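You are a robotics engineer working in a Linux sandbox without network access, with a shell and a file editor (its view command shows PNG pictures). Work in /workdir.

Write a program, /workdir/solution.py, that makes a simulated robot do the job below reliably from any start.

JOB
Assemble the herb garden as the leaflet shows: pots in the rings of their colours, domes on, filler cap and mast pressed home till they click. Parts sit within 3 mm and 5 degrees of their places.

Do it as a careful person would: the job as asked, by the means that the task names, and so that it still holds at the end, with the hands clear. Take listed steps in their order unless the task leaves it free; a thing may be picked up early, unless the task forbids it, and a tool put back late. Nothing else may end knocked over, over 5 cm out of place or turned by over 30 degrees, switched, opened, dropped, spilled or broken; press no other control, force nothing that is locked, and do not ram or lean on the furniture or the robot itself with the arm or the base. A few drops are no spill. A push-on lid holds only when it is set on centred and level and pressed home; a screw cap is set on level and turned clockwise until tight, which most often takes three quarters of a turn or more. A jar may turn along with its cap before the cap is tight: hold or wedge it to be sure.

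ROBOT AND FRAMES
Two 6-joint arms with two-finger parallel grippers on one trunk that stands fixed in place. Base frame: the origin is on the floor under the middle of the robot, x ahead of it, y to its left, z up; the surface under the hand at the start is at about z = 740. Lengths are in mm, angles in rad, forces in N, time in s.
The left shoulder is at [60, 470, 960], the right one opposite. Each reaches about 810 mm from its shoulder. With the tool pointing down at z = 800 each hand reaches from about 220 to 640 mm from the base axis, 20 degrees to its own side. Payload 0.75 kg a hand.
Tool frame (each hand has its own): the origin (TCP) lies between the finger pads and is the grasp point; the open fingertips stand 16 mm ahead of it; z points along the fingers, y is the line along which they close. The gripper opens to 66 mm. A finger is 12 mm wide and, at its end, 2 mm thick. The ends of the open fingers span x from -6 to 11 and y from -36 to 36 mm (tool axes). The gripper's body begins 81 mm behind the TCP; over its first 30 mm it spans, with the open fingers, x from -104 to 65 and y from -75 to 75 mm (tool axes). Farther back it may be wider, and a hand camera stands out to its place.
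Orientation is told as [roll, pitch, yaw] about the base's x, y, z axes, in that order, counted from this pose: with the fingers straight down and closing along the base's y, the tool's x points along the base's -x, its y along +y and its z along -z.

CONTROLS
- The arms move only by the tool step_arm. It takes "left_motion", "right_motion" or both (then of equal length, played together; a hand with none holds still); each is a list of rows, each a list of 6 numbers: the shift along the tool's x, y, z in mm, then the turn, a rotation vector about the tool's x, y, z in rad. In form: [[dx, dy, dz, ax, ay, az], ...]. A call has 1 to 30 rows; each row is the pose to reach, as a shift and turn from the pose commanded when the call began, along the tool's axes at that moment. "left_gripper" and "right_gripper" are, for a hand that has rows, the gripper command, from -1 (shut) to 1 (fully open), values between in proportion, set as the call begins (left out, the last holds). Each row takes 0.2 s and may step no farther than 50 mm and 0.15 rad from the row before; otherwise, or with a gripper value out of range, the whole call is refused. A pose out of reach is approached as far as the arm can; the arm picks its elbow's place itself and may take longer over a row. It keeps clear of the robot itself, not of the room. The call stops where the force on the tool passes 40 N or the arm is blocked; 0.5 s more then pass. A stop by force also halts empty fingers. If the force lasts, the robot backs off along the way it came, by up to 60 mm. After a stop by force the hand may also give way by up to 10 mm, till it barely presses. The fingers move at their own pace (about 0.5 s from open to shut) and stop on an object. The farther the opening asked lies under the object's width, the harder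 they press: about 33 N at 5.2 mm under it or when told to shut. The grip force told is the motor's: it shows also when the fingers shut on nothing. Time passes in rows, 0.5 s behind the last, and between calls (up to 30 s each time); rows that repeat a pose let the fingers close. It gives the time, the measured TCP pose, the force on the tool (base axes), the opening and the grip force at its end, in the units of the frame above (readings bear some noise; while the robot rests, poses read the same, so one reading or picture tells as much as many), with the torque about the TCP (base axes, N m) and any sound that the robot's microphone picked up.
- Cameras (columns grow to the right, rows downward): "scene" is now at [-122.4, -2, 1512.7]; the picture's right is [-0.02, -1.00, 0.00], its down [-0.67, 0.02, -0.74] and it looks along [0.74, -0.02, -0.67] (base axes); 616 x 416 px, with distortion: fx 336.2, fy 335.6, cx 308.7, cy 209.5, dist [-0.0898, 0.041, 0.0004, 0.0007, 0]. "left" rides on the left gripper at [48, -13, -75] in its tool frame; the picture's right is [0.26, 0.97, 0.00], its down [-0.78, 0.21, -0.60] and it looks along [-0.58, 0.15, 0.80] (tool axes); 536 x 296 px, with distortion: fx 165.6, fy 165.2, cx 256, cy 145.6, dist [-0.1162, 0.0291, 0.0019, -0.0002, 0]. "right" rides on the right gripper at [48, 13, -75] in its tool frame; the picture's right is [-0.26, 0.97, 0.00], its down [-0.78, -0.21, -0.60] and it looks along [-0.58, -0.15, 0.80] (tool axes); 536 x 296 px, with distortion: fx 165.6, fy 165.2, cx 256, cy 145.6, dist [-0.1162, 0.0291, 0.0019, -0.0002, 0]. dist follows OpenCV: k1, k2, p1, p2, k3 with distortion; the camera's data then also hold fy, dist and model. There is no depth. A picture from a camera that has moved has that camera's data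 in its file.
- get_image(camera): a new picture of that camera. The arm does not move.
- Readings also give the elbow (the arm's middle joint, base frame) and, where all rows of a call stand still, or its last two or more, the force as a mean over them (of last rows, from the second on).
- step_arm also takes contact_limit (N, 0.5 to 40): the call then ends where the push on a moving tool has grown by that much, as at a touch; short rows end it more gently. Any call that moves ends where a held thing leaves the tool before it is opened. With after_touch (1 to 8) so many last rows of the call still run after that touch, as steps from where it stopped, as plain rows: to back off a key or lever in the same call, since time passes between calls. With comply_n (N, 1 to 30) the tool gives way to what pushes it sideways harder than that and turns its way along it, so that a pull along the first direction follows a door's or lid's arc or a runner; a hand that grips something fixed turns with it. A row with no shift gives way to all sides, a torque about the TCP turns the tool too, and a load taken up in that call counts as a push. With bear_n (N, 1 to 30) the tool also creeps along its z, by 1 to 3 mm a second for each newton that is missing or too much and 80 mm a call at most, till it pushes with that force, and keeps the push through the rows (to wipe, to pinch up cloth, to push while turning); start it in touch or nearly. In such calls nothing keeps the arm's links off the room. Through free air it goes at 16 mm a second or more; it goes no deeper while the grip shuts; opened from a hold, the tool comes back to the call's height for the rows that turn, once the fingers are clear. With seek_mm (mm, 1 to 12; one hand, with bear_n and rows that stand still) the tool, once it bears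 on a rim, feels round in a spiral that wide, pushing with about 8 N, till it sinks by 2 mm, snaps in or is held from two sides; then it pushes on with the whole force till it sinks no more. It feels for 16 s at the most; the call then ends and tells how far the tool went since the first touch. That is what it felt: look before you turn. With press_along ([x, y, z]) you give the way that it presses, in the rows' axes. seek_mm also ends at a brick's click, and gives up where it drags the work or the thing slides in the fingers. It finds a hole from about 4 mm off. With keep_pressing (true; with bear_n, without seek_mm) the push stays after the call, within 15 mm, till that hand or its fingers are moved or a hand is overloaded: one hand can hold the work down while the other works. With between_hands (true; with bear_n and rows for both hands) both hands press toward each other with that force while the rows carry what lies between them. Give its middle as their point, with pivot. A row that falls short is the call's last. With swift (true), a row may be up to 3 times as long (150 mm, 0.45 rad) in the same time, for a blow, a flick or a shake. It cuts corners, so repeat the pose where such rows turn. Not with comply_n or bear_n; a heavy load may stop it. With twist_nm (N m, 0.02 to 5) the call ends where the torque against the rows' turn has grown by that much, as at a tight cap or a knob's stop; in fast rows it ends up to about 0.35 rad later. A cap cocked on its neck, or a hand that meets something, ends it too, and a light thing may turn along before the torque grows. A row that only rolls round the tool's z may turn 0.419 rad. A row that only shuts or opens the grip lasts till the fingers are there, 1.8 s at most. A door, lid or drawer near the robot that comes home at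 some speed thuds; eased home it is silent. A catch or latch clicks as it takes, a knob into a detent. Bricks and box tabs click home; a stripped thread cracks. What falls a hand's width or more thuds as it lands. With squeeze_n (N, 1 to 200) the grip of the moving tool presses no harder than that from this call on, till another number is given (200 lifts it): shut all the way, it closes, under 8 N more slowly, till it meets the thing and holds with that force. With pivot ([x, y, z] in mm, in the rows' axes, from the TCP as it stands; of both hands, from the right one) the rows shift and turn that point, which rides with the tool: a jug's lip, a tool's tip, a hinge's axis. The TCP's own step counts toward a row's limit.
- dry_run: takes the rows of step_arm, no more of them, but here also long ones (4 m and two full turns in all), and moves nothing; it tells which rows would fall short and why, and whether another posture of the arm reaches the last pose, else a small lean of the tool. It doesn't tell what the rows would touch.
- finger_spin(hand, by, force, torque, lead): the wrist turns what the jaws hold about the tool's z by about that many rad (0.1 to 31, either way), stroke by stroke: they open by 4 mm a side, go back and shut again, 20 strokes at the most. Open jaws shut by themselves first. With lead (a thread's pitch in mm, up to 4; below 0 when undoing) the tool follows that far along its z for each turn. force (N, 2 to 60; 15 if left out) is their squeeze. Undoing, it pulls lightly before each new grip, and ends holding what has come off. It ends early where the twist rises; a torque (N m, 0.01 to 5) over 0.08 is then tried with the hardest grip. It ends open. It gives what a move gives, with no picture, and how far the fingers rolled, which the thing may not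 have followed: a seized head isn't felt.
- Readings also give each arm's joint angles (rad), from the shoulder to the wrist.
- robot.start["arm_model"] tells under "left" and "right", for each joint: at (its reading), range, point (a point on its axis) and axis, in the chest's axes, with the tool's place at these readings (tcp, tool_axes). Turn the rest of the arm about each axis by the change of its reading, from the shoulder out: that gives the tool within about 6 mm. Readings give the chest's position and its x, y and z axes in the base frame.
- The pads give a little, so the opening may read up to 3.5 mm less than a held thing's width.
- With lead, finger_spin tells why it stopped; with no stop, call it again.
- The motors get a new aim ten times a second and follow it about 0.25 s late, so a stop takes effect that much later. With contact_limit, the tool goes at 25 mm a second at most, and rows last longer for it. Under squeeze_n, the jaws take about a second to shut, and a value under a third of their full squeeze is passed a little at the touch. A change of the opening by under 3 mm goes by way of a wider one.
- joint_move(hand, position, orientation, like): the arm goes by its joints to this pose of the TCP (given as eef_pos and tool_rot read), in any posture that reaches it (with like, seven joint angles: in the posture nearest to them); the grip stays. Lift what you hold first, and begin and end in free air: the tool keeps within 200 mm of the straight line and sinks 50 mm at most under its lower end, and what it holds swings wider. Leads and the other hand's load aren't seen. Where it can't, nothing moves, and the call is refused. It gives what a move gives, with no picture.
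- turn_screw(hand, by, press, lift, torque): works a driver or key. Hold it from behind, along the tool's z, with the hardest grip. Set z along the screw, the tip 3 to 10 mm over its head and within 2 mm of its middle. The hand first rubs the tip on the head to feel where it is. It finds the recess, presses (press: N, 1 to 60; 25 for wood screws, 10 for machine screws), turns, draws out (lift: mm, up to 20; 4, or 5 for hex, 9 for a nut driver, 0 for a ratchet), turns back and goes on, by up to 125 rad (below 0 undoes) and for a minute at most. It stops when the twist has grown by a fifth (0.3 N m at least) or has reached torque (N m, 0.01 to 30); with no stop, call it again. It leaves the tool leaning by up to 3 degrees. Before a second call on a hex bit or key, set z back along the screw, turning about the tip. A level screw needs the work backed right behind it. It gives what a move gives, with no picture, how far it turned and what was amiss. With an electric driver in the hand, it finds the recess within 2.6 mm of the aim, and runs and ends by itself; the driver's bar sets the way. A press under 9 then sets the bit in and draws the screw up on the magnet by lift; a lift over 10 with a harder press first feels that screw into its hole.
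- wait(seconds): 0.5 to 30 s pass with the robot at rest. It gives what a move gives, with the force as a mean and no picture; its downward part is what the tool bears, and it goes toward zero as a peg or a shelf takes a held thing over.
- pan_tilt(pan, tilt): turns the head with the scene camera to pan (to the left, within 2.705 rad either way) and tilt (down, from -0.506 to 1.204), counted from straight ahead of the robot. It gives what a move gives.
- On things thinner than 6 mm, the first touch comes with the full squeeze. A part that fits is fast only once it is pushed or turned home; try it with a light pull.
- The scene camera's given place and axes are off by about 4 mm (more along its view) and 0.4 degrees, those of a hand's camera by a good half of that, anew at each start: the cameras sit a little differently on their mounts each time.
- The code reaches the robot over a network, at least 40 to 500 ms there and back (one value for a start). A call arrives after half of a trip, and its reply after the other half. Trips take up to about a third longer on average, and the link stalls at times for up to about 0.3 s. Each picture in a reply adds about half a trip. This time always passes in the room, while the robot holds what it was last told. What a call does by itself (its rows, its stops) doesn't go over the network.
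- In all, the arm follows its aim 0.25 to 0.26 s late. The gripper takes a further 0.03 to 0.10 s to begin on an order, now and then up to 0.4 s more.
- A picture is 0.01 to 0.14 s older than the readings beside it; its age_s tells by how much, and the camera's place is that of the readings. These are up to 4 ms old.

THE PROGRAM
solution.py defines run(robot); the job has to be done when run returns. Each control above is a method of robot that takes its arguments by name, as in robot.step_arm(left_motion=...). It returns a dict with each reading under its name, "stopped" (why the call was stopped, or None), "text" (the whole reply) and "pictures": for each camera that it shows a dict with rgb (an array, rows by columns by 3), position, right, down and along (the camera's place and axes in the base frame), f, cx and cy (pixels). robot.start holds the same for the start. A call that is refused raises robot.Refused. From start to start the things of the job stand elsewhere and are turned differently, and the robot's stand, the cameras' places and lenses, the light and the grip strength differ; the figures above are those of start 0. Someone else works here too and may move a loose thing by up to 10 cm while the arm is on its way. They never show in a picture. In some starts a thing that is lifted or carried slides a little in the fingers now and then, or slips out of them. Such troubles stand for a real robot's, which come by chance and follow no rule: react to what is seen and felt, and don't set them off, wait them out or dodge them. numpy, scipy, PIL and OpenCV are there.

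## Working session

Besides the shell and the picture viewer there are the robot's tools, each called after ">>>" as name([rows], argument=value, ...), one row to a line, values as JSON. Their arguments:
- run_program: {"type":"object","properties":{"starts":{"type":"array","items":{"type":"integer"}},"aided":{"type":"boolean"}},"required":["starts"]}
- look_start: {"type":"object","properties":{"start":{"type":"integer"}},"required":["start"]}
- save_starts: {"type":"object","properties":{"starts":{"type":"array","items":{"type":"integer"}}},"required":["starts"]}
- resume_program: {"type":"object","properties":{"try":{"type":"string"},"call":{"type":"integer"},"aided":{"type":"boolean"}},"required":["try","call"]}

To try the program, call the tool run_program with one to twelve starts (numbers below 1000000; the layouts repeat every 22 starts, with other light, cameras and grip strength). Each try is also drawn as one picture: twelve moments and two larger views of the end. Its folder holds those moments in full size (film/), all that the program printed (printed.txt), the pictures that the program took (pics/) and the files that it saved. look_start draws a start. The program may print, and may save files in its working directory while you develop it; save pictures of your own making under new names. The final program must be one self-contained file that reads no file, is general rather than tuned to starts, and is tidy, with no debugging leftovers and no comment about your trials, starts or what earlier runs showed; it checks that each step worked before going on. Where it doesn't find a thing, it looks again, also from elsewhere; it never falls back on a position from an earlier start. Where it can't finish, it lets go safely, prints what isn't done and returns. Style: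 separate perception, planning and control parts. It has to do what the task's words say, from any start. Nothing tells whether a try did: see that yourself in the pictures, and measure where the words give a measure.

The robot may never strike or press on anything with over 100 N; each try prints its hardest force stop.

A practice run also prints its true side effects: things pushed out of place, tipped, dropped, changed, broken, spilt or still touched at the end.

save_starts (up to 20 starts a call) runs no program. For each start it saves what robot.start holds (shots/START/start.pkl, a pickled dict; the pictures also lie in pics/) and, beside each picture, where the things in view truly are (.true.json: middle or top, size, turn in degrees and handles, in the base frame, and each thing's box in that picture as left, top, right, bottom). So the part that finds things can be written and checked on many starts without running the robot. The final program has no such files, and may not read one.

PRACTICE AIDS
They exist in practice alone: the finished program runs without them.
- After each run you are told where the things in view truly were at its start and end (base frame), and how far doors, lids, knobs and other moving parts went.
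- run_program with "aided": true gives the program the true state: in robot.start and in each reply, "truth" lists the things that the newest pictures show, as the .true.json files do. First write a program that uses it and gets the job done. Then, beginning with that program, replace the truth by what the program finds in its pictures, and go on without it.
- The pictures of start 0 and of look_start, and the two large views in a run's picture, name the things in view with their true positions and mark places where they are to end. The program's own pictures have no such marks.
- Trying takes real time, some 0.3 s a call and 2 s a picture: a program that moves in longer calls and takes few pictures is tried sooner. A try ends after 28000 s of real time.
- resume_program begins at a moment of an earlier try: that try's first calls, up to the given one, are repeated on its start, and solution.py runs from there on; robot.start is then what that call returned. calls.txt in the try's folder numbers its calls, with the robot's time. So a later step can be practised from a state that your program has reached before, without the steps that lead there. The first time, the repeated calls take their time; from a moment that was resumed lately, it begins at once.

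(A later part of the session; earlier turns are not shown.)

```bash
cd /workdir; sed -n '1,/^def refine/p' src/d_view.py; sed -n '/^class Shape/,$p' src/b_shape.py
```

```text
# ======================================================================
# Perception
# ======================================================================

GLARE = 0.35


class View:
    """One picture, the pose of its camera, and what stands in front of the things."""

    def __init__(self, picture, camera=None):
        self.rgb = np.asarray(picture["rgb"], np.float32)
        self.light = (self.rgb / 255) ** 2
        self.camera = self.camera_of(picture) if camera is None else camera
        self.focal = np.array([picture["f"], picture.get("fy", picture["f"])], float)
        self.centre = np.array([picture["cx"], picture["cy"]], float)
        self.dist = np.array(picture.get("dist", np.zeros(5)), float)
        self.blocked = np.zeros(self.rgb.shape[:2], bool)
        self.screens = []

    @staticmethod
    def camera_of(picture):
        u, _, v = np.linalg.svd(np.column_stack([picture[k] for k in ("right", "down", "along")]))
        return pose(picture["position"], u @ v)

    @property
    def eye(self):
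        return self.camera[:3, 3]

    def project(self, points):
        local = (points - self.eye) @ self.camera[:3, :3]
        flat = (local[..., :2] / np.maximum(local[..., 2:], 1e-3)).clip(-4, 4)
        x, y = flat[..., 0], flat[..., 1]
        k1, k2, p1, p2, k3 = self.dist
        r2 = x * x + y * y
        gain = 1 + r2 * (k1 + r2 * (k2 + r2 * k3))
        return self.centre + self.focal * np.stack([x * gain + 2 * p1 * x * y + p2 * (r2 + 2 * x * x),
                                                    y * gain + 2 * p2 * x * y + p1 * (r2 + 2 * y * y)], -1)

    def on_plane(self, pixels, z):
        """Where the rays through the pixels meet the level plane at height z."""
        flat = (np.asarray(pixels, float).reshape(-1, 1, 2) - self.centre) / self.focal
        flat = cv2.undistortPointsIter(flat, np.eye(3), self.dist, None, None, (1, 30, 0))[:, 0]
        rays = np.c_[flat, np.ones(len(flat))] @ self.camera[:3, :3].T
        return self.eye + rays * (z - self.eye[2]) / np.minimum(rays[:, 2:], -1e-3)

    def sight_slack(self, point):
        """One picture tells well whether two things line up sideways, less well in height, and poorly in depth."""
        sight = point - self.eye
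        return np.c_[np.r_[0.1 * sight, 0, 0, 0], np.r_[1.5 * unit(np.cross(np.cross(sight, Z), sight)), 0, 0, 0]]

    def is_open(self, pixels):
        column, row = np.moveaxis(np.rint(pixels).astype(int), -1, 0)
        height, width = self.blocked.shape
        inside = (column > 1) & (column < width - 2) & (row > 1) & (row < height - 2)
        return inside & ~self.blocked[row.clip(0, height - 1), column.clip(0, width - 1)]

    def sample(self, image, pixels):
        shape = pixels.shape[:-1]
        grid = pixels.astype(np.float32).reshape(len(pixels), -1, 2)
        values = cv2.remap(image, grid, None, cv2.INTER_LINEAR, borderMode=cv2.BORDER_REPLICATE)
        return values.reshape(*shape, *image.shape[2:])


class Outline:
    """The edge points of a posed shape that a view can show."""

    def __init__(self, view, shape, T):
        self.view, self.T = view, T
        rows, seen = shape.seen_from(apply(inv(T), view.eye))
        points = apply(T, rows[:, :3])
        seen &= view.is_open(view.project(points))
        for screen, where in view.screens:
            back = inv(where)
            seen &= ~screen.hides(apply(back, points), apply(back, view.eye), 1.0)
        rows, self.points = rows[seen], points[seen]
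        self.pixels = view.project(self.points)
        self.flow = np.stack([view.project(self.points + 0.05 * a) - self.pixels for a in (X, Y, Z)], -1) / 0.05
        tangent, outward = (np.einsum("nij,nj->ni", self.flow, rows[:, k:k + 3] @ T[:3, :3].T) for k in (3, 6))
        self.tint = rows[:, 9:12]
        self.weight = rows[:, 12] * (shape.spacing * np.linalg.norm(tangent, axis=1) / 2).clip(0.2, 1)
        normal = unit(tangent[:, ::-1] * (1, -1))
        self.normal = normal * np.where((normal * outward).sum(1) < 0, -1, 1)[:, None]

    def __len__(self):
        return len(self.points)

    def jacobian(self):
        """How far each point moves across its edge for a small twist of the pose."""
        push = np.einsum("ni,nij->nj", self.normal, self.flow)
        return np.c_[push, np.cross(self.points - self.T[:3, 3], push)]

    def responses(self, reach):
        """Offsets across the edge, and at each one the edge's likeness and slope."""
        offsets = np.arange(-reach - 2, reach + 2.01, 0.5)
        line = self.pixels[:, None] + offsets[:, None] * self.normal[:, None]
        along = self.normal[:, None, ::-1] * (0.7, -0.7)
        light = sum(self.view.sample(self.view.light, line + k * along) for k in (-1, 0, 1)) / 3
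        log = np.log(255 * np.sqrt(light) + 12) + 0.6 * light ** 6  # the camera flattens the highlights
        step = log[:, :-4] - log[:, 4:]
        drop = np.einsum("nsc,nc->ns", step, self.tint)
        drop = np.where(self.tint.any(1)[:, None], drop, 1.5 * np.linalg.norm(step, axis=2))
        likeness = (drop / (np.abs(drop) + 0.4)).clip(0) * self.view.is_open(line[:, 2:-2])
        slope = np.linalg.norm(light[:, 1:-3] - light[:, 3:-1], axis=2)
        level = np.sqrt(light[:, 2:-2].mean(2)) + 0.03
        return offsets[2:-2], likeness * slope / (slope + 0.05 * level), slope

    def match(self, reach):
        """The offset of the likeliest edge within reach of each point, and how clear it is."""
        offsets, likeness, slope = self.responses(reach)
        before, here, after = slope[:, :-2], slope[:, 1:-1], slope[:, 2:]
        clarity = likeness[:, 1:-1] * ((here >= before) & (here > after))
        best = (clarity * np.exp(-0.5 * (offsets[1:-1] / reach) ** 2)).argmax(1)
        at = np.arange(len(best)), best
        bend = np.minimum(before[at] - 2 * here[at] + after[at], -1e-6)
        return offsets[1:-1][best] + (0.25 * (before[at] - after[at]) / bend).clip(-0.3, 0.3), clarity[at]

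    def glare(self, offsets):
        """For edges at those offsets: 1 where the inner side is blown out, -1 where the outer side is, else 0."""
        sides = self.pixels[:, None] + (offsets[:, None] + (-1.5, 1.5))[..., None] * self.normal[:, None]
        inner, outer = self.view.sample(self.view.rgb, sides).mean(2).T
        return np.sign(inner - outer) * ((np.maximum(inner, outer) - 220) / 20).clip(0, 1)


class Fit:
    """A pose, its root covariance, and the share and number of edge points that bear it out."""

    def __init__(self, T, slack=np.zeros((6, 6)), support=0.0, count=0):
        self.T, self.slack, self.support, self.count = T, slack, support, count

    def weight(self):
        return self.support * self.count

    def loosened(self, play):
        return Fit(self.T, np.linalg.cholesky(self.slack @ self.slack.T + play @ play.T))

    def carrying(self, relative, play):
        """What to expect of a thing that sits on this one, with some play."""
        T = self.T @ relative
        lever = np.eye(6)
        lever[:3, 3:] = np.cross(T[:3, 3] - self.T[:3, 3], np.eye(3))
        return Fit(T, lever @ self.slack).loosened(play)


def refine(views, shape, start, prior, reaches=(4, 3, 2, 1.5, 1.5)):
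class Shape:
    """The edges that a camera can see on a part, and the solids that make it up.

    The part's origin is the middle of its foot, with z up.
    """

    def __init__(self, spacing):
        self.spacing = spacing
        self.edges = []
        self.creases = []
        self.flanks = []
        self.solids = []
        self.marks = []

    def _add(self, points, tangents, outward, tint, weight):
        points, tangents, outward, tint = np.broadcast_arrays(
            points, tangents, outward, np.array(TINT[tint]))
        return np.c_[points, tangents, outward, tint, np.full(len(points), weight)]

    def _segment(self, a, b, outward, tint, weight):
        a, b = np.array(a, float), np.array(b, float)
        count = max(3, int(norm(b - a) / self.spacing))
        points = a + (b - a) * (np.arange(count)[:, None] + 0.5) / count
        return self._add(points, unit(b - a), outward, tint, weight)

    def line(self, a, b, outward, tint, weight=1.0):
        """The border of a face with that tint; outward points away from the face."""
        self.edges.append(self._segment(a, b, outward, tint, weight))

    def rectangle(self, xs, ys, z, tint, side=1, corner=1.0, weight=1.0):
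        """A level rectangle with the tinted face inside (side 1) or outside (side -1)."""
        for x, y, sign in zip(xs, ys, (-side, side)):
            self.line((x, ys[0] + corner, z), (x, ys[1] - corner, z), sign * X, tint, weight)
            self.line((xs[0] + corner, y, z), (xs[1] - corner, y, z), sign * Y, tint, weight)

    def block(self, xs, ys, zs, tint, rounding=0.0, weight=1.0, ridged=False):
        """A solid box. Unless it is ridged, its faces look alike and only its outline shows."""
        limits = np.array([xs, ys, zs]) + np.array([rounding, -rounding])
        for along, i, j in itertools.product(range(3), (0, 1), (0, 1)):
            first, second = (along + 1) % 3, (along + 2) % 3
            ends = limits.T.copy()
            ends[:, first], ends[:, second] = limits[first, i], limits[second, j]
            faces = np.eye(3)[[first, second]] * [[2 * i - 1], [2 * j - 1]]
            self.creases.append((self._segment(*ends, faces.sum(0), tint, weight), faces, rounding, ridged))
        self.solids.append(box(*limits + 0.7 * np.array([-rounding, rounding])))

    def circle(self, radius, z, tint, side=1, centre=(0, 0), weight=1.0):
        count = max(16, int(2 * np.pi * radius / self.spacing))
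        turns = np.arange(count) * 2 * np.pi / count
        radial = np.c_[np.cos(turns), np.sin(turns), 0 * turns]
        self.edges.append(self._add(radial * radius + (*centre, z), np.cross(Z, radial),
                                    side * radial, tint, weight))

    def flank(self, low, high, tint):
        """The two outlines of a cone about the z axis between two (radius, height) pairs."""
        self.flanks.append((low, high, tint))

    def mark(self, colour, weight, *points):
        """Points at which a picture shows that colour; with a weight below zero, where it does not."""
        self.marks.append((colour, weight, np.vstack(points).astype(float)))

    def seen_from(self, eye):
        """Rows of point, tangent, outward direction, tint and weight, and which are in sight."""
        rows = list(self.edges)
        for edge, faces, rounding, ridged in self.creases:
            facing = unit(faces @ (eye - edge[0, :3]))
            if facing.prod() < 0 or (ridged and facing.min() > 0.17):
                rows.append(np.c_[edge[:, :3] + rounding * unit(np.abs(facing[::-1]) @ faces), edge[:, 3:]])
        for (r0, z0), (r1, z1), tint in self.flanks:
            radius_at_eye = r0 + (r1 - r0) * (eye[2] - z0) / (z1 - z0)
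            spread = np.arccos(np.clip(radius_at_eye / max(norm(eye[:2]), 1e-6), -1, 1))
            for sign in (-1, 1):
                angle = np.arctan2(eye[1], eye[0]) + sign * spread
                radial = np.array([np.cos(angle), np.sin(angle), 0])
                rows.append(self._segment(radial * r0 + Z * z0, radial * r1 + Z * z1,
                                          radial, tint, float(0.05 < spread < np.pi - 0.05)))
        rows = np.vstack(rows)
        return rows, ~self.hides(rows[:, :3], eye, -0.4) & (rows[:, 12] > 0)

    def hull_points(self):
        """Points on the solids, close enough together to test for contact."""
        points = [solid.points for solid in self.solids]
        for solid in self.solids:
            points += [np.linspace(a, b, int(norm(b - a) / 15) + 2)
                       for a, b in itertools.combinations(solid.points, 2)
                       if len(solid.points) == 8 and np.count_nonzero(a - b) == 1]
        return np.unique(np.vstack(points), axis=0)

    @cached_property
    def bounds(self):
        points = np.vstack([solid.points for solid in self.solids])
        return points.min(0), points.max(0)

    def lowest(self, T):
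        return min(apply(T, solid.points)[:, 2].min() for solid in self.solids)

    def middle(self, T):
        return apply(T, np.mean(self.bounds, axis=0))

    def resting(self, tilt):
        """The pose in which the shape rests on the table at the origin, tipped about its x axis (degrees)."""
        T = pose(rotation=rot(X * tilt * DEG))
        return shifted(T, (0, -self.middle(T)[1], TABLE_Z - self.lowest(T)) if tilt else TABLE_Z * Z)

    def width_at(self, point, direction):
        """How thick the shape is along a line through the point."""
        steps = np.arange(-40, 40, 0.5)
        line = point + np.outer(steps, direction)
        return 0.5 * np.any([solid.distance(line) < 0 for solid in self.solids], axis=0).sum()

    def hides(self, points, eye, grow):
        hidden = np.zeros(len(points), bool)
        for solid in self.solids:
            hidden |= solid.hides(points, eye, grow)
        return hidden
```

```bash
cd /workdir; ls; wc -l src/*; cat dev/build.sh dev/res.sh; cd dev && ./build.sh && wc -l ../solution.py
```

```text
__pycache__
c.png
dev
m.png
m1.png
m2.png
mont.py
pics
runs
seq
shots
solution.py
src
src_ctx5_start
src_ctx6_a
src_ctx7_start
src_ctx8_start
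src_run034
src_run035
start0
   150 src/a_geometry.py
   136 src/b_shape.py
   283 src/c_parts.py
   213 src/d_view.py
    37 src/e_handcam.py
    86 src/e_layout.py
   150 src/e_survey.py
    62 src/f_kinematics.py
   155 src/g_routes.py
    54 src/h_calibration.py
   193 src/i_choices.py
   188 src/m_arm.py
   148 src/m_body.py
   175 src/n_fitting.py
   264 src/p_job.py
     4 src/z_run.py
  2298 total
#!/bin/bash
# build.sh [dev files...] -> solution.py
cd /workdir; cat src/[a-z]_*.py > solution.py
for f in "$@"; do cat dev/$f >> solution.py; done
python -m py_compile solution.py && wc -l solution.py
#!/bin/bash
# res.sh [RUNDIR step [nsteps]] : builds the dev solution, with resume if given
cd /workdir/dev
if [ -n "$1" ]; then echo "RESUME = ('$1', '$2', ${3:-99})" > cfg.py; grep "== $2:" ../runs/$1/log.txt; else echo "RESUME = None" > cfg.py; fi
./build.sh devlib.py cfg.py
2298 solution.py
2298 ../solution.py
```

```bash
cd /workdir; cp -r src src_run037; cat src/a_geometry.py src/b_shape.py src/c_parts.py
```

```text
"""Assembles the herb garden: float, deck, filler cap, pots, domes, mast, lamp.

The file has five parts: geometry, part models, perception, planning, control.
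Lengths are in mm and angles in rad. A pose is a 4 x 4 matrix.
"""
import itertools
import re
from contextlib import suppress
from functools import cached_property, partial

import cv2
import numpy as np
from numpy.linalg import inv
from scipy.linalg import block_diag
from scipy.spatial import ConvexHull
from scipy.spatial.distance import cdist
from scipy.spatial.transform import Rotation

# ======================================================================
# Geometry
# ======================================================================

TABLE_Z = 740.0
X, Y, Z = np.eye(3)
DEG = np.pi / 180
FINGERS_DOWN = np.diag([-1.0, 1, -1])


def norm(v):
    return float(np.linalg.norm(v))


def unit(v):
    v = np.asarray(v, float)
    return v / np.maximum(np.linalg.norm(v, axis=-1, keepdims=True), 1e-12)


def rot(vector):
    return cv2.Rodrigues(np.asarray(vector, float))[0]


def rotvec(matrix):
    return Rotation.from_matrix(matrix).as_rotvec()


def pose(position=(0, 0, 0), rotation=None):
    out = np.eye(4)
    out[:3, 3] = position
    if rotation is not None:
        out[:3, :3] = rotation
    return out


def upright(x, y, z=TABLE_Z, yaw=0.0):
    return pose((x, y, z), rot(Z * yaw))


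def leaning(position, heading, lean, spin=0.0):
    """A tool pose whose fingers lean from straight down toward the heading."""
    return pose(position, rot(Z * heading) @ rot(-Y * lean) @ rot(Z * spin) @ FINGERS_DOWN)


def apply(T, points):
    return np.asarray(points, float) @ T[:3, :3].T + T[:3, 3]


def shifted(T, vector):
    return pose(T[:3, 3] + vector, T[:3, :3])


def lifted(T, height):
    return shifted(T, Z * height)


def nudged(T, twist):
    """T shifted by twist[:3] and turned about its origin by twist[3:] (outer axes)."""
    return pose(T[:3, 3] + twist[:3], rot(twist[3:]) @ T[:3, :3])


def twist_between(A, B):
    return np.r_[B[:3, 3] - A[:3, 3], rotvec(B[:3, :3] @ A[:3, :3].T)]


def yaw_of(T):
    return float(np.arctan2(T[1, 0] - T[0, 1], T[0, 0] + T[1, 1]))


def tilt_of(T):
    return float(np.arccos(np.clip(T[2, 2], -1, 1)))


def levelled(T, z=None):
    return upright(T[0, 3], T[1, 3], T[2, 3] if z is None else z, yaw_of(T))


def slid(T, target):
    """T after a level shift and a turn about the vertical have brought it to the target."""
    return pose((*target[:2, 3], T[2, 3]), rot(Z * twist_between(T, target)[5]) @ T[:3, :3])


def slack_of(shift, lift, tilt, yaw):
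    """The root covariance of a pose from spreads in mm and degrees."""
    return np.diag([shift, shift, lift, tilt * DEG, tilt * DEG, yaw * DEG])


def turn_between(a, b):
    """The smallest rotation that takes direction a to direction b."""
    axis = np.cross(a, b)
    return rot(unit(axis) * np.arctan2(norm(axis), a @ b))


def lattice(xs, ys, zs):
    return np.array(list(itertools.product(xs, ys, zs)), float)


def hoop(radius, z, centre=(0, 0)):
    return [(centre[0] + radius * np.cos(a), centre[1] + radius * np.sin(a), z) for a in np.arange(10) * np.pi / 5]


class Solid:
    """A convex body, given by points on it."""

    def __init__(self, points):
        self.points = np.asarray(points, float)
        planes = ConvexHull(self.points).equations
        self.planes = planes[np.unique(planes.round(4), axis=0, return_index=True)[1]]

    def distance(self, points):
        """A lower bound of each point's distance; below zero inside."""
        return (self.planes[:, :3] @ points.T + self.planes[:, 3:]).max(0)

    def hides(self, points, eye, grow):
        start = self.planes[:, :3] @ eye + self.planes[:, 3] - grow
        rate = (points - eye) @ self.planes[:, :3].T
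        rate = np.where(np.abs(rate) < 1e-9, 1e-9, rate)
        crossing = -start / rate
        enter = np.where(rate < 0, crossing, 0.0).max(1).clip(0)
        leave = np.where(rate > 0, crossing, 1.0).min(1).clip(None, 1)
        return enter < leave


def box(xs, ys, zs):
    return Solid(lattice(xs, ys, zs))


def lathe(profile, centre=(0, 0)):
    """The convex body of revolution through the (radius, height) pairs."""
    turns = np.arange(16) * np.pi / 8
    return Solid([(centre[0] + r * np.cos(a), centre[1] + r * np.sin(a), z)
                  for r, z in profile for a in turns])


# ======================================================================
# Part models
# ======================================================================

# Weights on log(red, green, blue): the value drops when one leaves a face of that colour.
TINT = {
    "bright": (1.0, 1.0, 1.0),
    "dark": (-0.7, -0.7, -0.7),
    "rim": (3.0, -1.0, 1.0),
    "pale": (5.0, -4.0, 0.0),
    "green": (-2.0, 2.5, -1.2),
    "yellow": (1.0, 0.7, -1.7),
    "purple": (1.0, -2.4, 1.2),
    "blue": (-1.5, 0.0, 1.5),
    "orange": (2.0, -0.8, -1.2),
    "any": (0.0, 0.0, 0.0),
}


class Shape:
    """The edges that a camera can see on a part, and the solids that make it up.

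    The part's origin is the middle of its foot, with z up.
    """

    def __init__(self, spacing):
        self.spacing = spacing
        self.edges = []
        self.creases = []
        self.flanks = []
        self.solids = []
        self.marks = []

    def _add(self, points, tangents, outward, tint, weight):
        points, tangents, outward, tint = np.broadcast_arrays(
            points, tangents, outward, np.array(TINT[tint]))
        return np.c_[points, tangents, outward, tint, np.full(len(points), weight)]

    def _segment(self, a, b, outward, tint, weight):
        a, b = np.array(a, float), np.array(b, float)
        count = max(3, int(norm(b - a) / self.spacing))
        points = a + (b - a) * (np.arange(count)[:, None] + 0.5) / count
        return self._add(points, unit(b - a), outward, tint, weight)

    def line(self, a, b, outward, tint, weight=1.0):
        """The border of a face with that tint; outward points away from the face."""
        self.edges.append(self._segment(a, b, outward, tint, weight))

    def rectangle(self, xs, ys, z, tint, side=1, corner=1.0, weight=1.0):
        """A level rectangle with the tinted face inside (side 1) or outside (side -1)."""
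        for x, y, sign in zip(xs, ys, (-side, side)):
            self.line((x, ys[0] + corner, z), (x, ys[1] - corner, z), sign * X, tint, weight)
            self.line((xs[0] + corner, y, z), (xs[1] - corner, y, z), sign * Y, tint, weight)

    def block(self, xs, ys, zs, tint, rounding=0.0, weight=1.0, ridged=False):
        """A solid box. Unless it is ridged, its faces look alike and only its outline shows."""
        limits = np.array([xs, ys, zs]) + np.array([rounding, -rounding])
        for along, i, j in itertools.product(range(3), (0, 1), (0, 1)):
            first, second = (along + 1) % 3, (along + 2) % 3
            ends = limits.T.copy()
            ends[:, first], ends[:, second] = limits[first, i], limits[second, j]
            faces = np.eye(3)[[first, second]] * [[2 * i - 1], [2 * j - 1]]
            self.creases.append((self._segment(*ends, faces.sum(0), tint, weight), faces, rounding, ridged))
        self.solids.append(box(*limits + 0.7 * np.array([-rounding, rounding])))

    def circle(self, radius, z, tint, side=1, centre=(0, 0), weight=1.0):
        count = max(16, int(2 * np.pi * radius / self.spacing))
        turns = np.arange(count) * 2 * np.pi / count
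        radial = np.c_[np.cos(turns), np.sin(turns), 0 * turns]
        self.edges.append(self._add(radial * radius + (*centre, z), np.cross(Z, radial),
                                    side * radial, tint, weight))

    def flank(self, low, high, tint):
        """The two outlines of a cone about the z axis between two (radius, height) pairs."""
        self.flanks.append((low, high, tint))

    def mark(self, colour, weight, *points):
        """Points at which a picture shows that colour; with a weight below zero, where it does not."""
        self.marks.append((colour, weight, np.vstack(points).astype(float)))

    def seen_from(self, eye):
        """Rows of point, tangent, outward direction, tint and weight, and which are in sight."""
        rows = list(self.edges)
        for edge, faces, rounding, ridged in self.creases:
            facing = unit(faces @ (eye - edge[0, :3]))
            if facing.prod() < 0 or (ridged and facing.min() > 0.17):
                rows.append(np.c_[edge[:, :3] + rounding * unit(np.abs(facing[::-1]) @ faces), edge[:, 3:]])
        for (r0, z0), (r1, z1), tint in self.flanks:
            radius_at_eye = r0 + (r1 - r0) * (eye[2] - z0) / (z1 - z0)
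            spread = np.arccos(np.clip(radius_at_eye / max(norm(eye[:2]), 1e-6), -1, 1))
            for sign in (-1, 1):
                angle = np.arctan2(eye[1], eye[0]) + sign * spread
                radial = np.array([np.cos(angle), np.sin(angle), 0])
                rows.append(self._segment(radial * r0 + Z * z0, radial * r1 + Z * z1,
                                          radial, tint, float(0.05 < spread < np.pi - 0.05)))
        rows = np.vstack(rows)
        return rows, ~self.hides(rows[:, :3], eye, -0.4) & (rows[:, 12] > 0)

    def hull_points(self):
        """Points on the solids, close enough together to test for contact."""
        points = [solid.points for solid in self.solids]
        for solid in self.solids:
            points += [np.linspace(a, b, int(norm(b - a) / 15) + 2)
                       for a, b in itertools.combinations(solid.points, 2)
                       if len(solid.points) == 8 and np.count_nonzero(a - b) == 1]
        return np.unique(np.vstack(points), axis=0)

    @cached_property
    def bounds(self):
        points = np.vstack([solid.points for solid in self.solids])
        return points.min(0), points.max(0)

    def lowest(self, T):
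        return min(apply(T, solid.points)[:, 2].min() for solid in self.solids)

    def middle(self, T):
        return apply(T, np.mean(self.bounds, axis=0))

    def resting(self, tilt):
        """The pose in which the shape rests on the table at the origin, tipped about its x axis (degrees)."""
        T = pose(rotation=rot(X * tilt * DEG))
        return shifted(T, (0, -self.middle(T)[1], TABLE_Z - self.lowest(T)) if tilt else TABLE_Z * Z)

    def width_at(self, point, direction):
        """How thick the shape is along a line through the point."""
        steps = np.arange(-40, 40, 0.5)
        line = point + np.outer(steps, direction)
        return 0.5 * np.any([solid.distance(line) < 0 for solid in self.solids], axis=0).sum()

    def hides(self, points, eye, grow):
        hidden = np.zeros(len(points), bool)
        for solid in self.solids:
            hidden |= solid.hides(points, eye, grow)
        return hidden


# A finger as convex pieces in the tool frame, with y counted outward from its pad.
FINGER = [
    Solid([(x, y, 15.6) for x in (-1.2, 8.4) for y in (0, 3.2)]
          + [(x, y, z) for x, z in ((-25, -52), (20, -40)) for y in (5.5, 26.5)]),
    Solid([(16 + 10.5 * np.cos(a), y, -50 + 10.5 * np.sin(a))
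           for a in np.arange(12) * np.pi / 6 for y in (6.5, 26.6)]),
    box((-18.5, 19), (7, 26.5), (-85, -45)),
]


def finger_outline(opening):
    """The straight stretches of both fingers' outlines, as a hand's camera sees them."""
    shape = Shape(2.0)
    stretches = [((-1.24, -0.27, 15), (-23.81, 5.95, -48), (-1, -0.5, 0)),
                 ((-0.24, -0.27, 15.71), (7.7, -0.27, 15.71), (0, -1, 0)),
                 ((8.7, 3.04, 15), (16.29, 18.1, -22), (1, 0, 0.3)),
                 ((-18.14, 7.3, -59), (-18.14, 7.3, -66), (-1, -0.5, 0)),
                 ((25.52, 14, -44), (25.52, 25, -44), (1, 0, 1))]
    for mirror in ((1, 1, 1), (1, -1, 1)):
        for a, b, outward in stretches:
            shape.line((a + Y * opening / 2) * mirror, (b + Y * opening / 2) * mirror,
                       np.multiply(outward, mirror), "dark")
    return shape


RIM_Z = 72.0
LEDGE_Z = 62.0
GAUGE_XY = (104.0, 30.0)
SOCKET_XY = (0.0, 88.0)
NECK_XY = (104.0, -28.0)
RING_XY = {"green": (-92.0, 14.0), "yellow": (-26.0, 14.0), "purple": (40.0, 14.0)}
DECK_TOP = 6.0
HANDLE_XY = (-26.0, -40.0)
TENON_Z = 200.0


def trough_shape():
    shape = Shape(4.0)
    shape.rectangle((-140, 140), (-70, 70), RIM_Z, "rim", corner=10)
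    shape.rectangle((-133, 133), (-63, 63), RIM_Z, "bright", side=-1, corner=3)
    shape.rectangle((-140, 140), (-70, 70), 0, "pale", corner=10, weight=0.5)
    shape.line((-19, 107, RIM_Z), (19, 107, RIM_Z), Y, "rim")
    shape.rectangle((-8.5, 8.5), (79.5, 96.5), RIM_Z, "bright", side=-1, weight=2)
    shape.circle(16.2, 22.4, "bright", side=-1, centre=GAUGE_XY, weight=0.5)
    shape.circle(19.2, 22.4, "bright", centre=GAUGE_XY, weight=0.5)
    for side in (1, -1):
        shape.line((19 * side, 72, RIM_Z), (19 * side, 107, RIM_Z), side * X, "rim")
        for thickness, top in ((7, RIM_Z), (13, LEDGE_Z)):
            shape.solids += [box((140 * side, (140 - thickness) * side), (-70, 70), (0, top)),
                             box((-140, 140), (70 * side, (70 - thickness) * side), (0, top))]
    shape.solids += [box((-139, 139), (-69, 69), (-1, 3)), box((-19, 19), (70, 107), (0, RIM_Z))]
    along = np.linspace(-130, 130, 7)
    shape.mark("pale", 2, lattice(along, (-60, -20, 20, 60), (RIM_Z,)), lattice(along, (-66,), (12,)))
    shape.mark("table", 1, lattice(along, (-86,), (0,)), lattice((-156, 156), (-20, 20, 60), (RIM_Z,)))
    shape.mark("table", 0.3, lattice((-120, -80, -45, 45, 80, 120), (84,), (RIM_Z,)))
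    return shape


def deck_shape():
    shape = Shape(4.0)
    shape.block((-132.3, 132.3), (-62.1, 62.1), (0.7, DECK_TOP), "pale")
    for colour, centre in RING_XY.items():
        shape.circle(32, DECK_TOP + 0.3, colour, centre=centre)
        shape.circle(24.9, DECK_TOP + 0.3, colour, side=-1, centre=centre, weight=0.5)
    shape.circle(6.9, DECK_TOP, "bright", side=-1, centre=GAUGE_XY, weight=2)
    shape.circle(9, 18, "bright", side=-1, centre=NECK_XY, weight=2)
    shape.circle(12.9, DECK_TOP, "dark", centre=NECK_XY)
    x, y = HANDLE_XY
    shape.solids += [box((x - 30, x + 30), (y - 6, y + 6), (DECK_TOP, 30)),
                     lathe([(12.6, DECK_TOP), (12.6, 15), (11, 18)], NECK_XY)]
    along = np.linspace(-122, 122, 7)
    shape.mark("pale", 2, lattice(along, (-54, -30, 55), (DECK_TOP,)), lattice((84, 122), (0, 30), (DECK_TOP,)))
    shape.mark("table", 1, lattice(along, (-76, 76), (0,)), lattice((-146, 146), (-45, 0, 45), (0,)))
    shape.mark("pale", -1, *(hoop(14, DECK_TOP, centre) for centre in RING_XY.values()))
    return shape


def pot_shape(colour):
    shape = Shape(2.5)
    shape.circle(27.5, 57.5, "any")
    shape.circle(24.5, 58, "dark")
    shape.circle(27.5, 46, "any", weight=0.5)
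    shape.circle(19.2, 0, colour)
    shape.flank((27.5, 46), (27.5, 57.5), colour)
    shape.flank((19.2, 0), (23.1, 46), colour)
    shape.solids += [lathe([(27.5, 46), (27.5, 58)]), lathe([(19.2, 0), (23.1, 46)]),
                     lathe([(8, 58), (15, 63), (15, 70), (8, 75)])]
    shape.mark(colour, 2, hoop(12, 4))
    shape.mark(colour, 1, hoop(25, 50))
    shape.mark(colour, -2, hoop(62, 30))
    return shape


def cap_shape():
    shape = Shape(2.0)
    shape.circle(18, 0, "blue")
    shape.circle(13.7, 0, "dark", weight=2)
    shape.circle(17.5, 17, "any")
    shape.flank((18, 0), (18, 16), "blue")
    shape.solids += [lathe([(18, 0), (18, 16), (17.5, 17)])]
    shape.mark("blue", 1, hoop(12, 4), hoop(12, 14))
    shape.mark("blue", -1, hoop(36, 9))
    return shape


def float_shape():
    shape = Shape(2.0)
    shape.circle(15, 0, "orange")
    shape.circle(15, 18, "any")
    shape.flank((15, 0), (15, 18), "orange")
    shape.flank((5, 18), (5, 66), "any")
    shape.flank((5, 66), (5, 78), "orange")
    shape.solids += [lathe([(15, 0), (15, 18)]), lathe([(5, 0), (5, 82)])]
    shape.mark("orange", 2, hoop(9, 5))
    shape.mark("pale", 1, lattice((0,), (0,), (36, 44, 52)))
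    shape.mark("orange", 1, (0, 0, 74))
    shape.mark("orange", -2, hoop(34, 9))
    return shape


def dome_shape():
    shape = Shape(2.0)
    shape.circle(8.7, 43, "bright", weight=1.5)
    shape.circle(8.7, 39.3, "bright")
    shape.circle(24, 8, "bright")
    shape.circle(20.3, 8, "bright", side=-1)
    shape.circle(22.6, 0, "any", weight=0.3)
    shape.solids += [lathe([(23.5, 8), (23.5, 26), (8, 39)]), lathe([(8.7, 39.3), (8.7, 43)])]
    shape.mark("glint", 1, hoop(3, 42))
    shape.mark("glint", 1, hoop(23, 9))
    shape.mark("glint", -1, hoop(31, 9))
    shape.mark("table", 0.5, hoop(46, 20))
    return shape


def mast_shape():
    shape = Shape(3.0)
    shape.block((-7.9, 7.9), (-7.9, 7.9), (0, TENON_Z), "any", weight=0.7, ridged=True)
    shape.creases = [crease for crease in shape.creases if crease[0][:, 2].any()]  # the foot looks like the socket
    shape.block((-6.05, 6.05), (-6.05, 6.05), (TENON_Z - 2, 230), "dark", rounding=1.3, weight=2)
    shape.rectangle((-6.05, 6.05), (-6.05, 6.05), TENON_Z + 0.1, "dark", weight=3)
    along = np.linspace(10, 220, 8)
    shape.mark("table", -1, lattice((0,), (0,), along))
    shape.mark("table", 1, lattice((-22, 22), (0,), along))
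    shape.mark("black", 0.3, (0, 0, 215))
    return shape


def holder_shape():
    shape = Shape(4.0)
    shape.block((-35, 35), (-35, 35), (0, 40), "pale")
    shape.mark("wood", 1, hoop(28, 6))
    shape.mark("table", -1, lattice((-29, 0, 29), (-29, 29), (4, 38)))
    shape.mark("table", 1, hoop(66, 20))
    shape.mark("wood", -1, hoop(66, 20))
    return shape


def leaflet_shape():
    shape = Shape(8.0)
    foot, top = np.array([210.0, 0, 0]), np.array([210.0, 168, 250])
    shape.line(foot * (-1, 1, 1), foot, -Y, "pale")
    for mirror in ((1, 1, 1), (-1, 1, 1)):
        shape.line(foot * mirror, top * mirror, X * mirror, "bright")
    shape.solids += [Solid([corner * (side, 1, 1) for corner in (foot, top, top * (1, 1, 0)) for side in (1, -1)])]
    along = np.linspace(-198, 198, 9)
    shape.mark("pale", 2, lattice(along, (7,), (10,)), lattice(along, (40,), (60,)), lattice(along, (120,), (180,)))
    shape.mark("table", 1, lattice(along, (-18,), (0,)), lattice((-232, 232), (0, 30, 60, 90), (0,)))
    return shape


def lamp_shape():
    """The lamp's origin lies at the mouth of the hole in its collar."""
    shape = Shape(3.0)
    shape.block((-110.5, 110.5), (-94.7, -54.2), (0, 16.2), "dark", rounding=4.7)
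    shape.block((-16, 16), (-16, 16), (0, 30), "dark", weight=2)
    shape.block((-11.8, 11.8), (-58.5, -13.5), (0, 18), "dark", rounding=1)
    shape.rectangle((-6.8, 6.8), (-6.8, 6.8), 30, "dark", weight=2)
    shape.circle(5.8, 16.6, "bright", centre=(87, -74.5))
    shape.rectangle((-101, 101), (-87, -62), -0.3, "bright")
    along = np.linspace(-102, 102, 8)
    shape.mark("black", 2, lattice(along, (-86, -64), (10,)))
    shape.mark("black", 1, lattice((-7, 7), (-34, -9, 9), (16,)))
    shape.mark("black", -2, lattice(along, (-115,), (8,)), lattice((-90, -50, 50, 90), (-24, 11), (8,)),
               lattice((-128, 128), (-74,), (8,)))
    return shape


def block_shape(*solids):
    shape = Shape(1.0)
    shape.solids += solids
    return shape


def hand_shape(opening):
    fingers = [Solid((piece.points + Y * opening / 2) * (1, side, 1)) for piece in FINGER for side in (1, -1)]
    return block_shape(box((-40, 40), (-75, 75), (-111, -81)), box((-104, 65), (-35, 35), (-220, -81)), *fingers)


STAND = block_shape(box((-400, 165), (-400, 400), (0, 915)))
TROUGH = trough_shape()
DECK = deck_shape()
POTS = {colour: pot_shape(colour) for colour in RING_XY}
CAP = cap_shape()
FLOAT = float_shape()
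DOME = dome_shape()
MAST = mast_shape()
HOLDER = holder_shape()
LEAFLET = leaflet_shape()
LAMP = lamp_shape()

PINCH = np.array([3.0, 0, 9.0])
FINGERTIP = np.array([8.0, 0, 15.6])


def grips_at(point, leans, heading=0.0):
    """Tool poses that pinch at the point, one for each lean (degrees), the best first."""
    return [leaning(point, heading, lean * DEG) @ pose(-PINCH) for lean in leans]


def both_rolls(point, leans, heading=0.0):
    """Those grips, and the same with the hand rolled over."""
    return grips_at(point, leans, heading) + grips_at(point, np.negative(leans), heading + np.pi)


class Part:
    """How a part is held and where it goes.

    It looks the same after a turn by 1 / folds, sits at `seat` on its base,
    first meets the base when it is `entry` above that seat, and is lined up `clear` above that.
    Where it hides its seat from the hand that holds it, the other hand watches: `watch` gives
    the point to look at, and the headings and leans (degrees) of the viewpoints, all counted from the seat.
    A tight part without a lead-in goes in corner first: `corner` gives that corner's
    x and y, and how far above the seat it meets the hole. A `loose` part has to be centred by hand.
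    It can rest on the table at the `tilts` (degrees about its x axis, the steadiest first);
    the `spare_grips` serve only to move it or to turn it over.
    """

    def __init__(self, shape, hand, grips, folds, base, seat, entry, clear=4, watch=None, corner=None,
                 loose=False, clicks=False, tilts=(0,), spare_grips=()):
        self.shape, self.hand, self.grips = shape, hand, grips
        self.turns = [upright(0, 0, 0, 2 * np.pi * k / folds) for k in range(folds)]
        self.base, self.seat, self.entry, self.clear = base, pose(seat), entry, clear
        self.watch, self.corner, self.loose, self.clicks = watch, corner, loose, clicks
        self.tilts, self.spare_grips = tilts, list(spare_grips)


def grip_width(shape, grip):
    return shape.width_at(apply(grip, PINCH), grip[:3, 1])


ROUND = 24
# The deck settles against the trough's left and rear walls; pots and domes make up for that within their play.
POT_XY = {colour: (x + 1.2, y - 0.85) for colour, (x, y) in RING_XY.items()}
PARTS = {
    "float": Part(FLOAT, "right", grips_at((0, 0, 70), (20, 30, 10, 40, 50)), ROUND, "trough", (*GAUGE_XY, 10), 12,
                  tilts=(0, 99, 90), spare_grips=both_rolls((0, 0, 11), (40, 52, 62, 95))),
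    "deck": Part(DECK, "left", grips_at((*HANDLE_XY, 18), (15, 25, 5, 35)), 1, "trough", (0, 0, LEDGE_Z), 30,
                 watch=((80, 10, 15), (131, 35), (181, 28)), corner=(132, 62, 10),
                 spare_grips=both_rolls((*HANDLE_XY, 18), (15, 35, 55), np.pi) + grips_at((*HANDLE_XY, 18), (45, 55))),
    "cap": Part(CAP, "right", grips_at((0, 0, 12), (15, 25, 5, 35, 45)), ROUND, "deck", (*NECK_XY, 6.3), 12,
                loose=True, clicks=True, tilts=(0, 90, 180),
                spare_grips=both_rolls((0, 0, 11), (35, 55)) + both_rolls((0, 0, 8.5), (90,))
                + both_rolls((0, 0, 6), (125, 145))),
    **{colour + " pot": Part(POTS[colour], "right", grips_at((0, 0, 57.5), (20, 30, 10, 40, 50)), ROUND,
                             "deck", (*xy, -40), 46, loose=True, tilts=(0, 80),
                             spare_grips=both_rolls((0, 0, 50), (35, 50, 65, 80))) for colour, xy in POT_XY.items()},
    **{colour + " dome": Part(DOME, "right", grips_at((0, 0, 22), (25, 35, 15, 45, 5)), ROUND,
                              "deck", (*xy, 10.7), 8, corner=(-16, 16, 8), loose=True, tilts=(0, 180, 90),
                              spare_grips=both_rolls((0, 0, 16), (35, 55, 90, 125, 145)))
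       for colour, xy in POT_XY.items()},
    "mast": Part(MAST, "right", grips_at((0, 0, 170), (45, 40, 50)) + grips_at((-3, 0, 170), (58,)), 4,
                 "trough", (*SOCKET_XY, 22), 50, clear=7, watch=((0, 0, 58), (23, 35), (76, 30)), clicks=True,
                 tilts=(90, 0), spare_grips=both_rolls((-3, 0, 115), (70, 90, 110))),
    "lamp": Part(LAMP, "left", grips_at((0, -30.5, 13.5), (45, 40, 49, 35), np.pi / 2)
                 + grips_at((-32, -74.5, 11), (35, 42, 25)), 1, "mast", (0, 0, TENON_Z), 30,
                 watch=((0, 0, 15), (128, 32), (202, 32)), tilts=(0, -90, 170),
                 spare_grips=both_rolls((0, -30.5, 5), (135, 145, 190), np.pi / 2)
                 + both_rolls((0, -33.5, 12), (0, 20), np.pi / 2) + grips_at((0, -33.5, 14), (55,), np.pi / 2)),
}
SHAPES = {"trough": TROUGH, "leaflet": LEAFLET, "holder": HOLDER, **{name: part.shape for name, part in PARTS.items()}}
```

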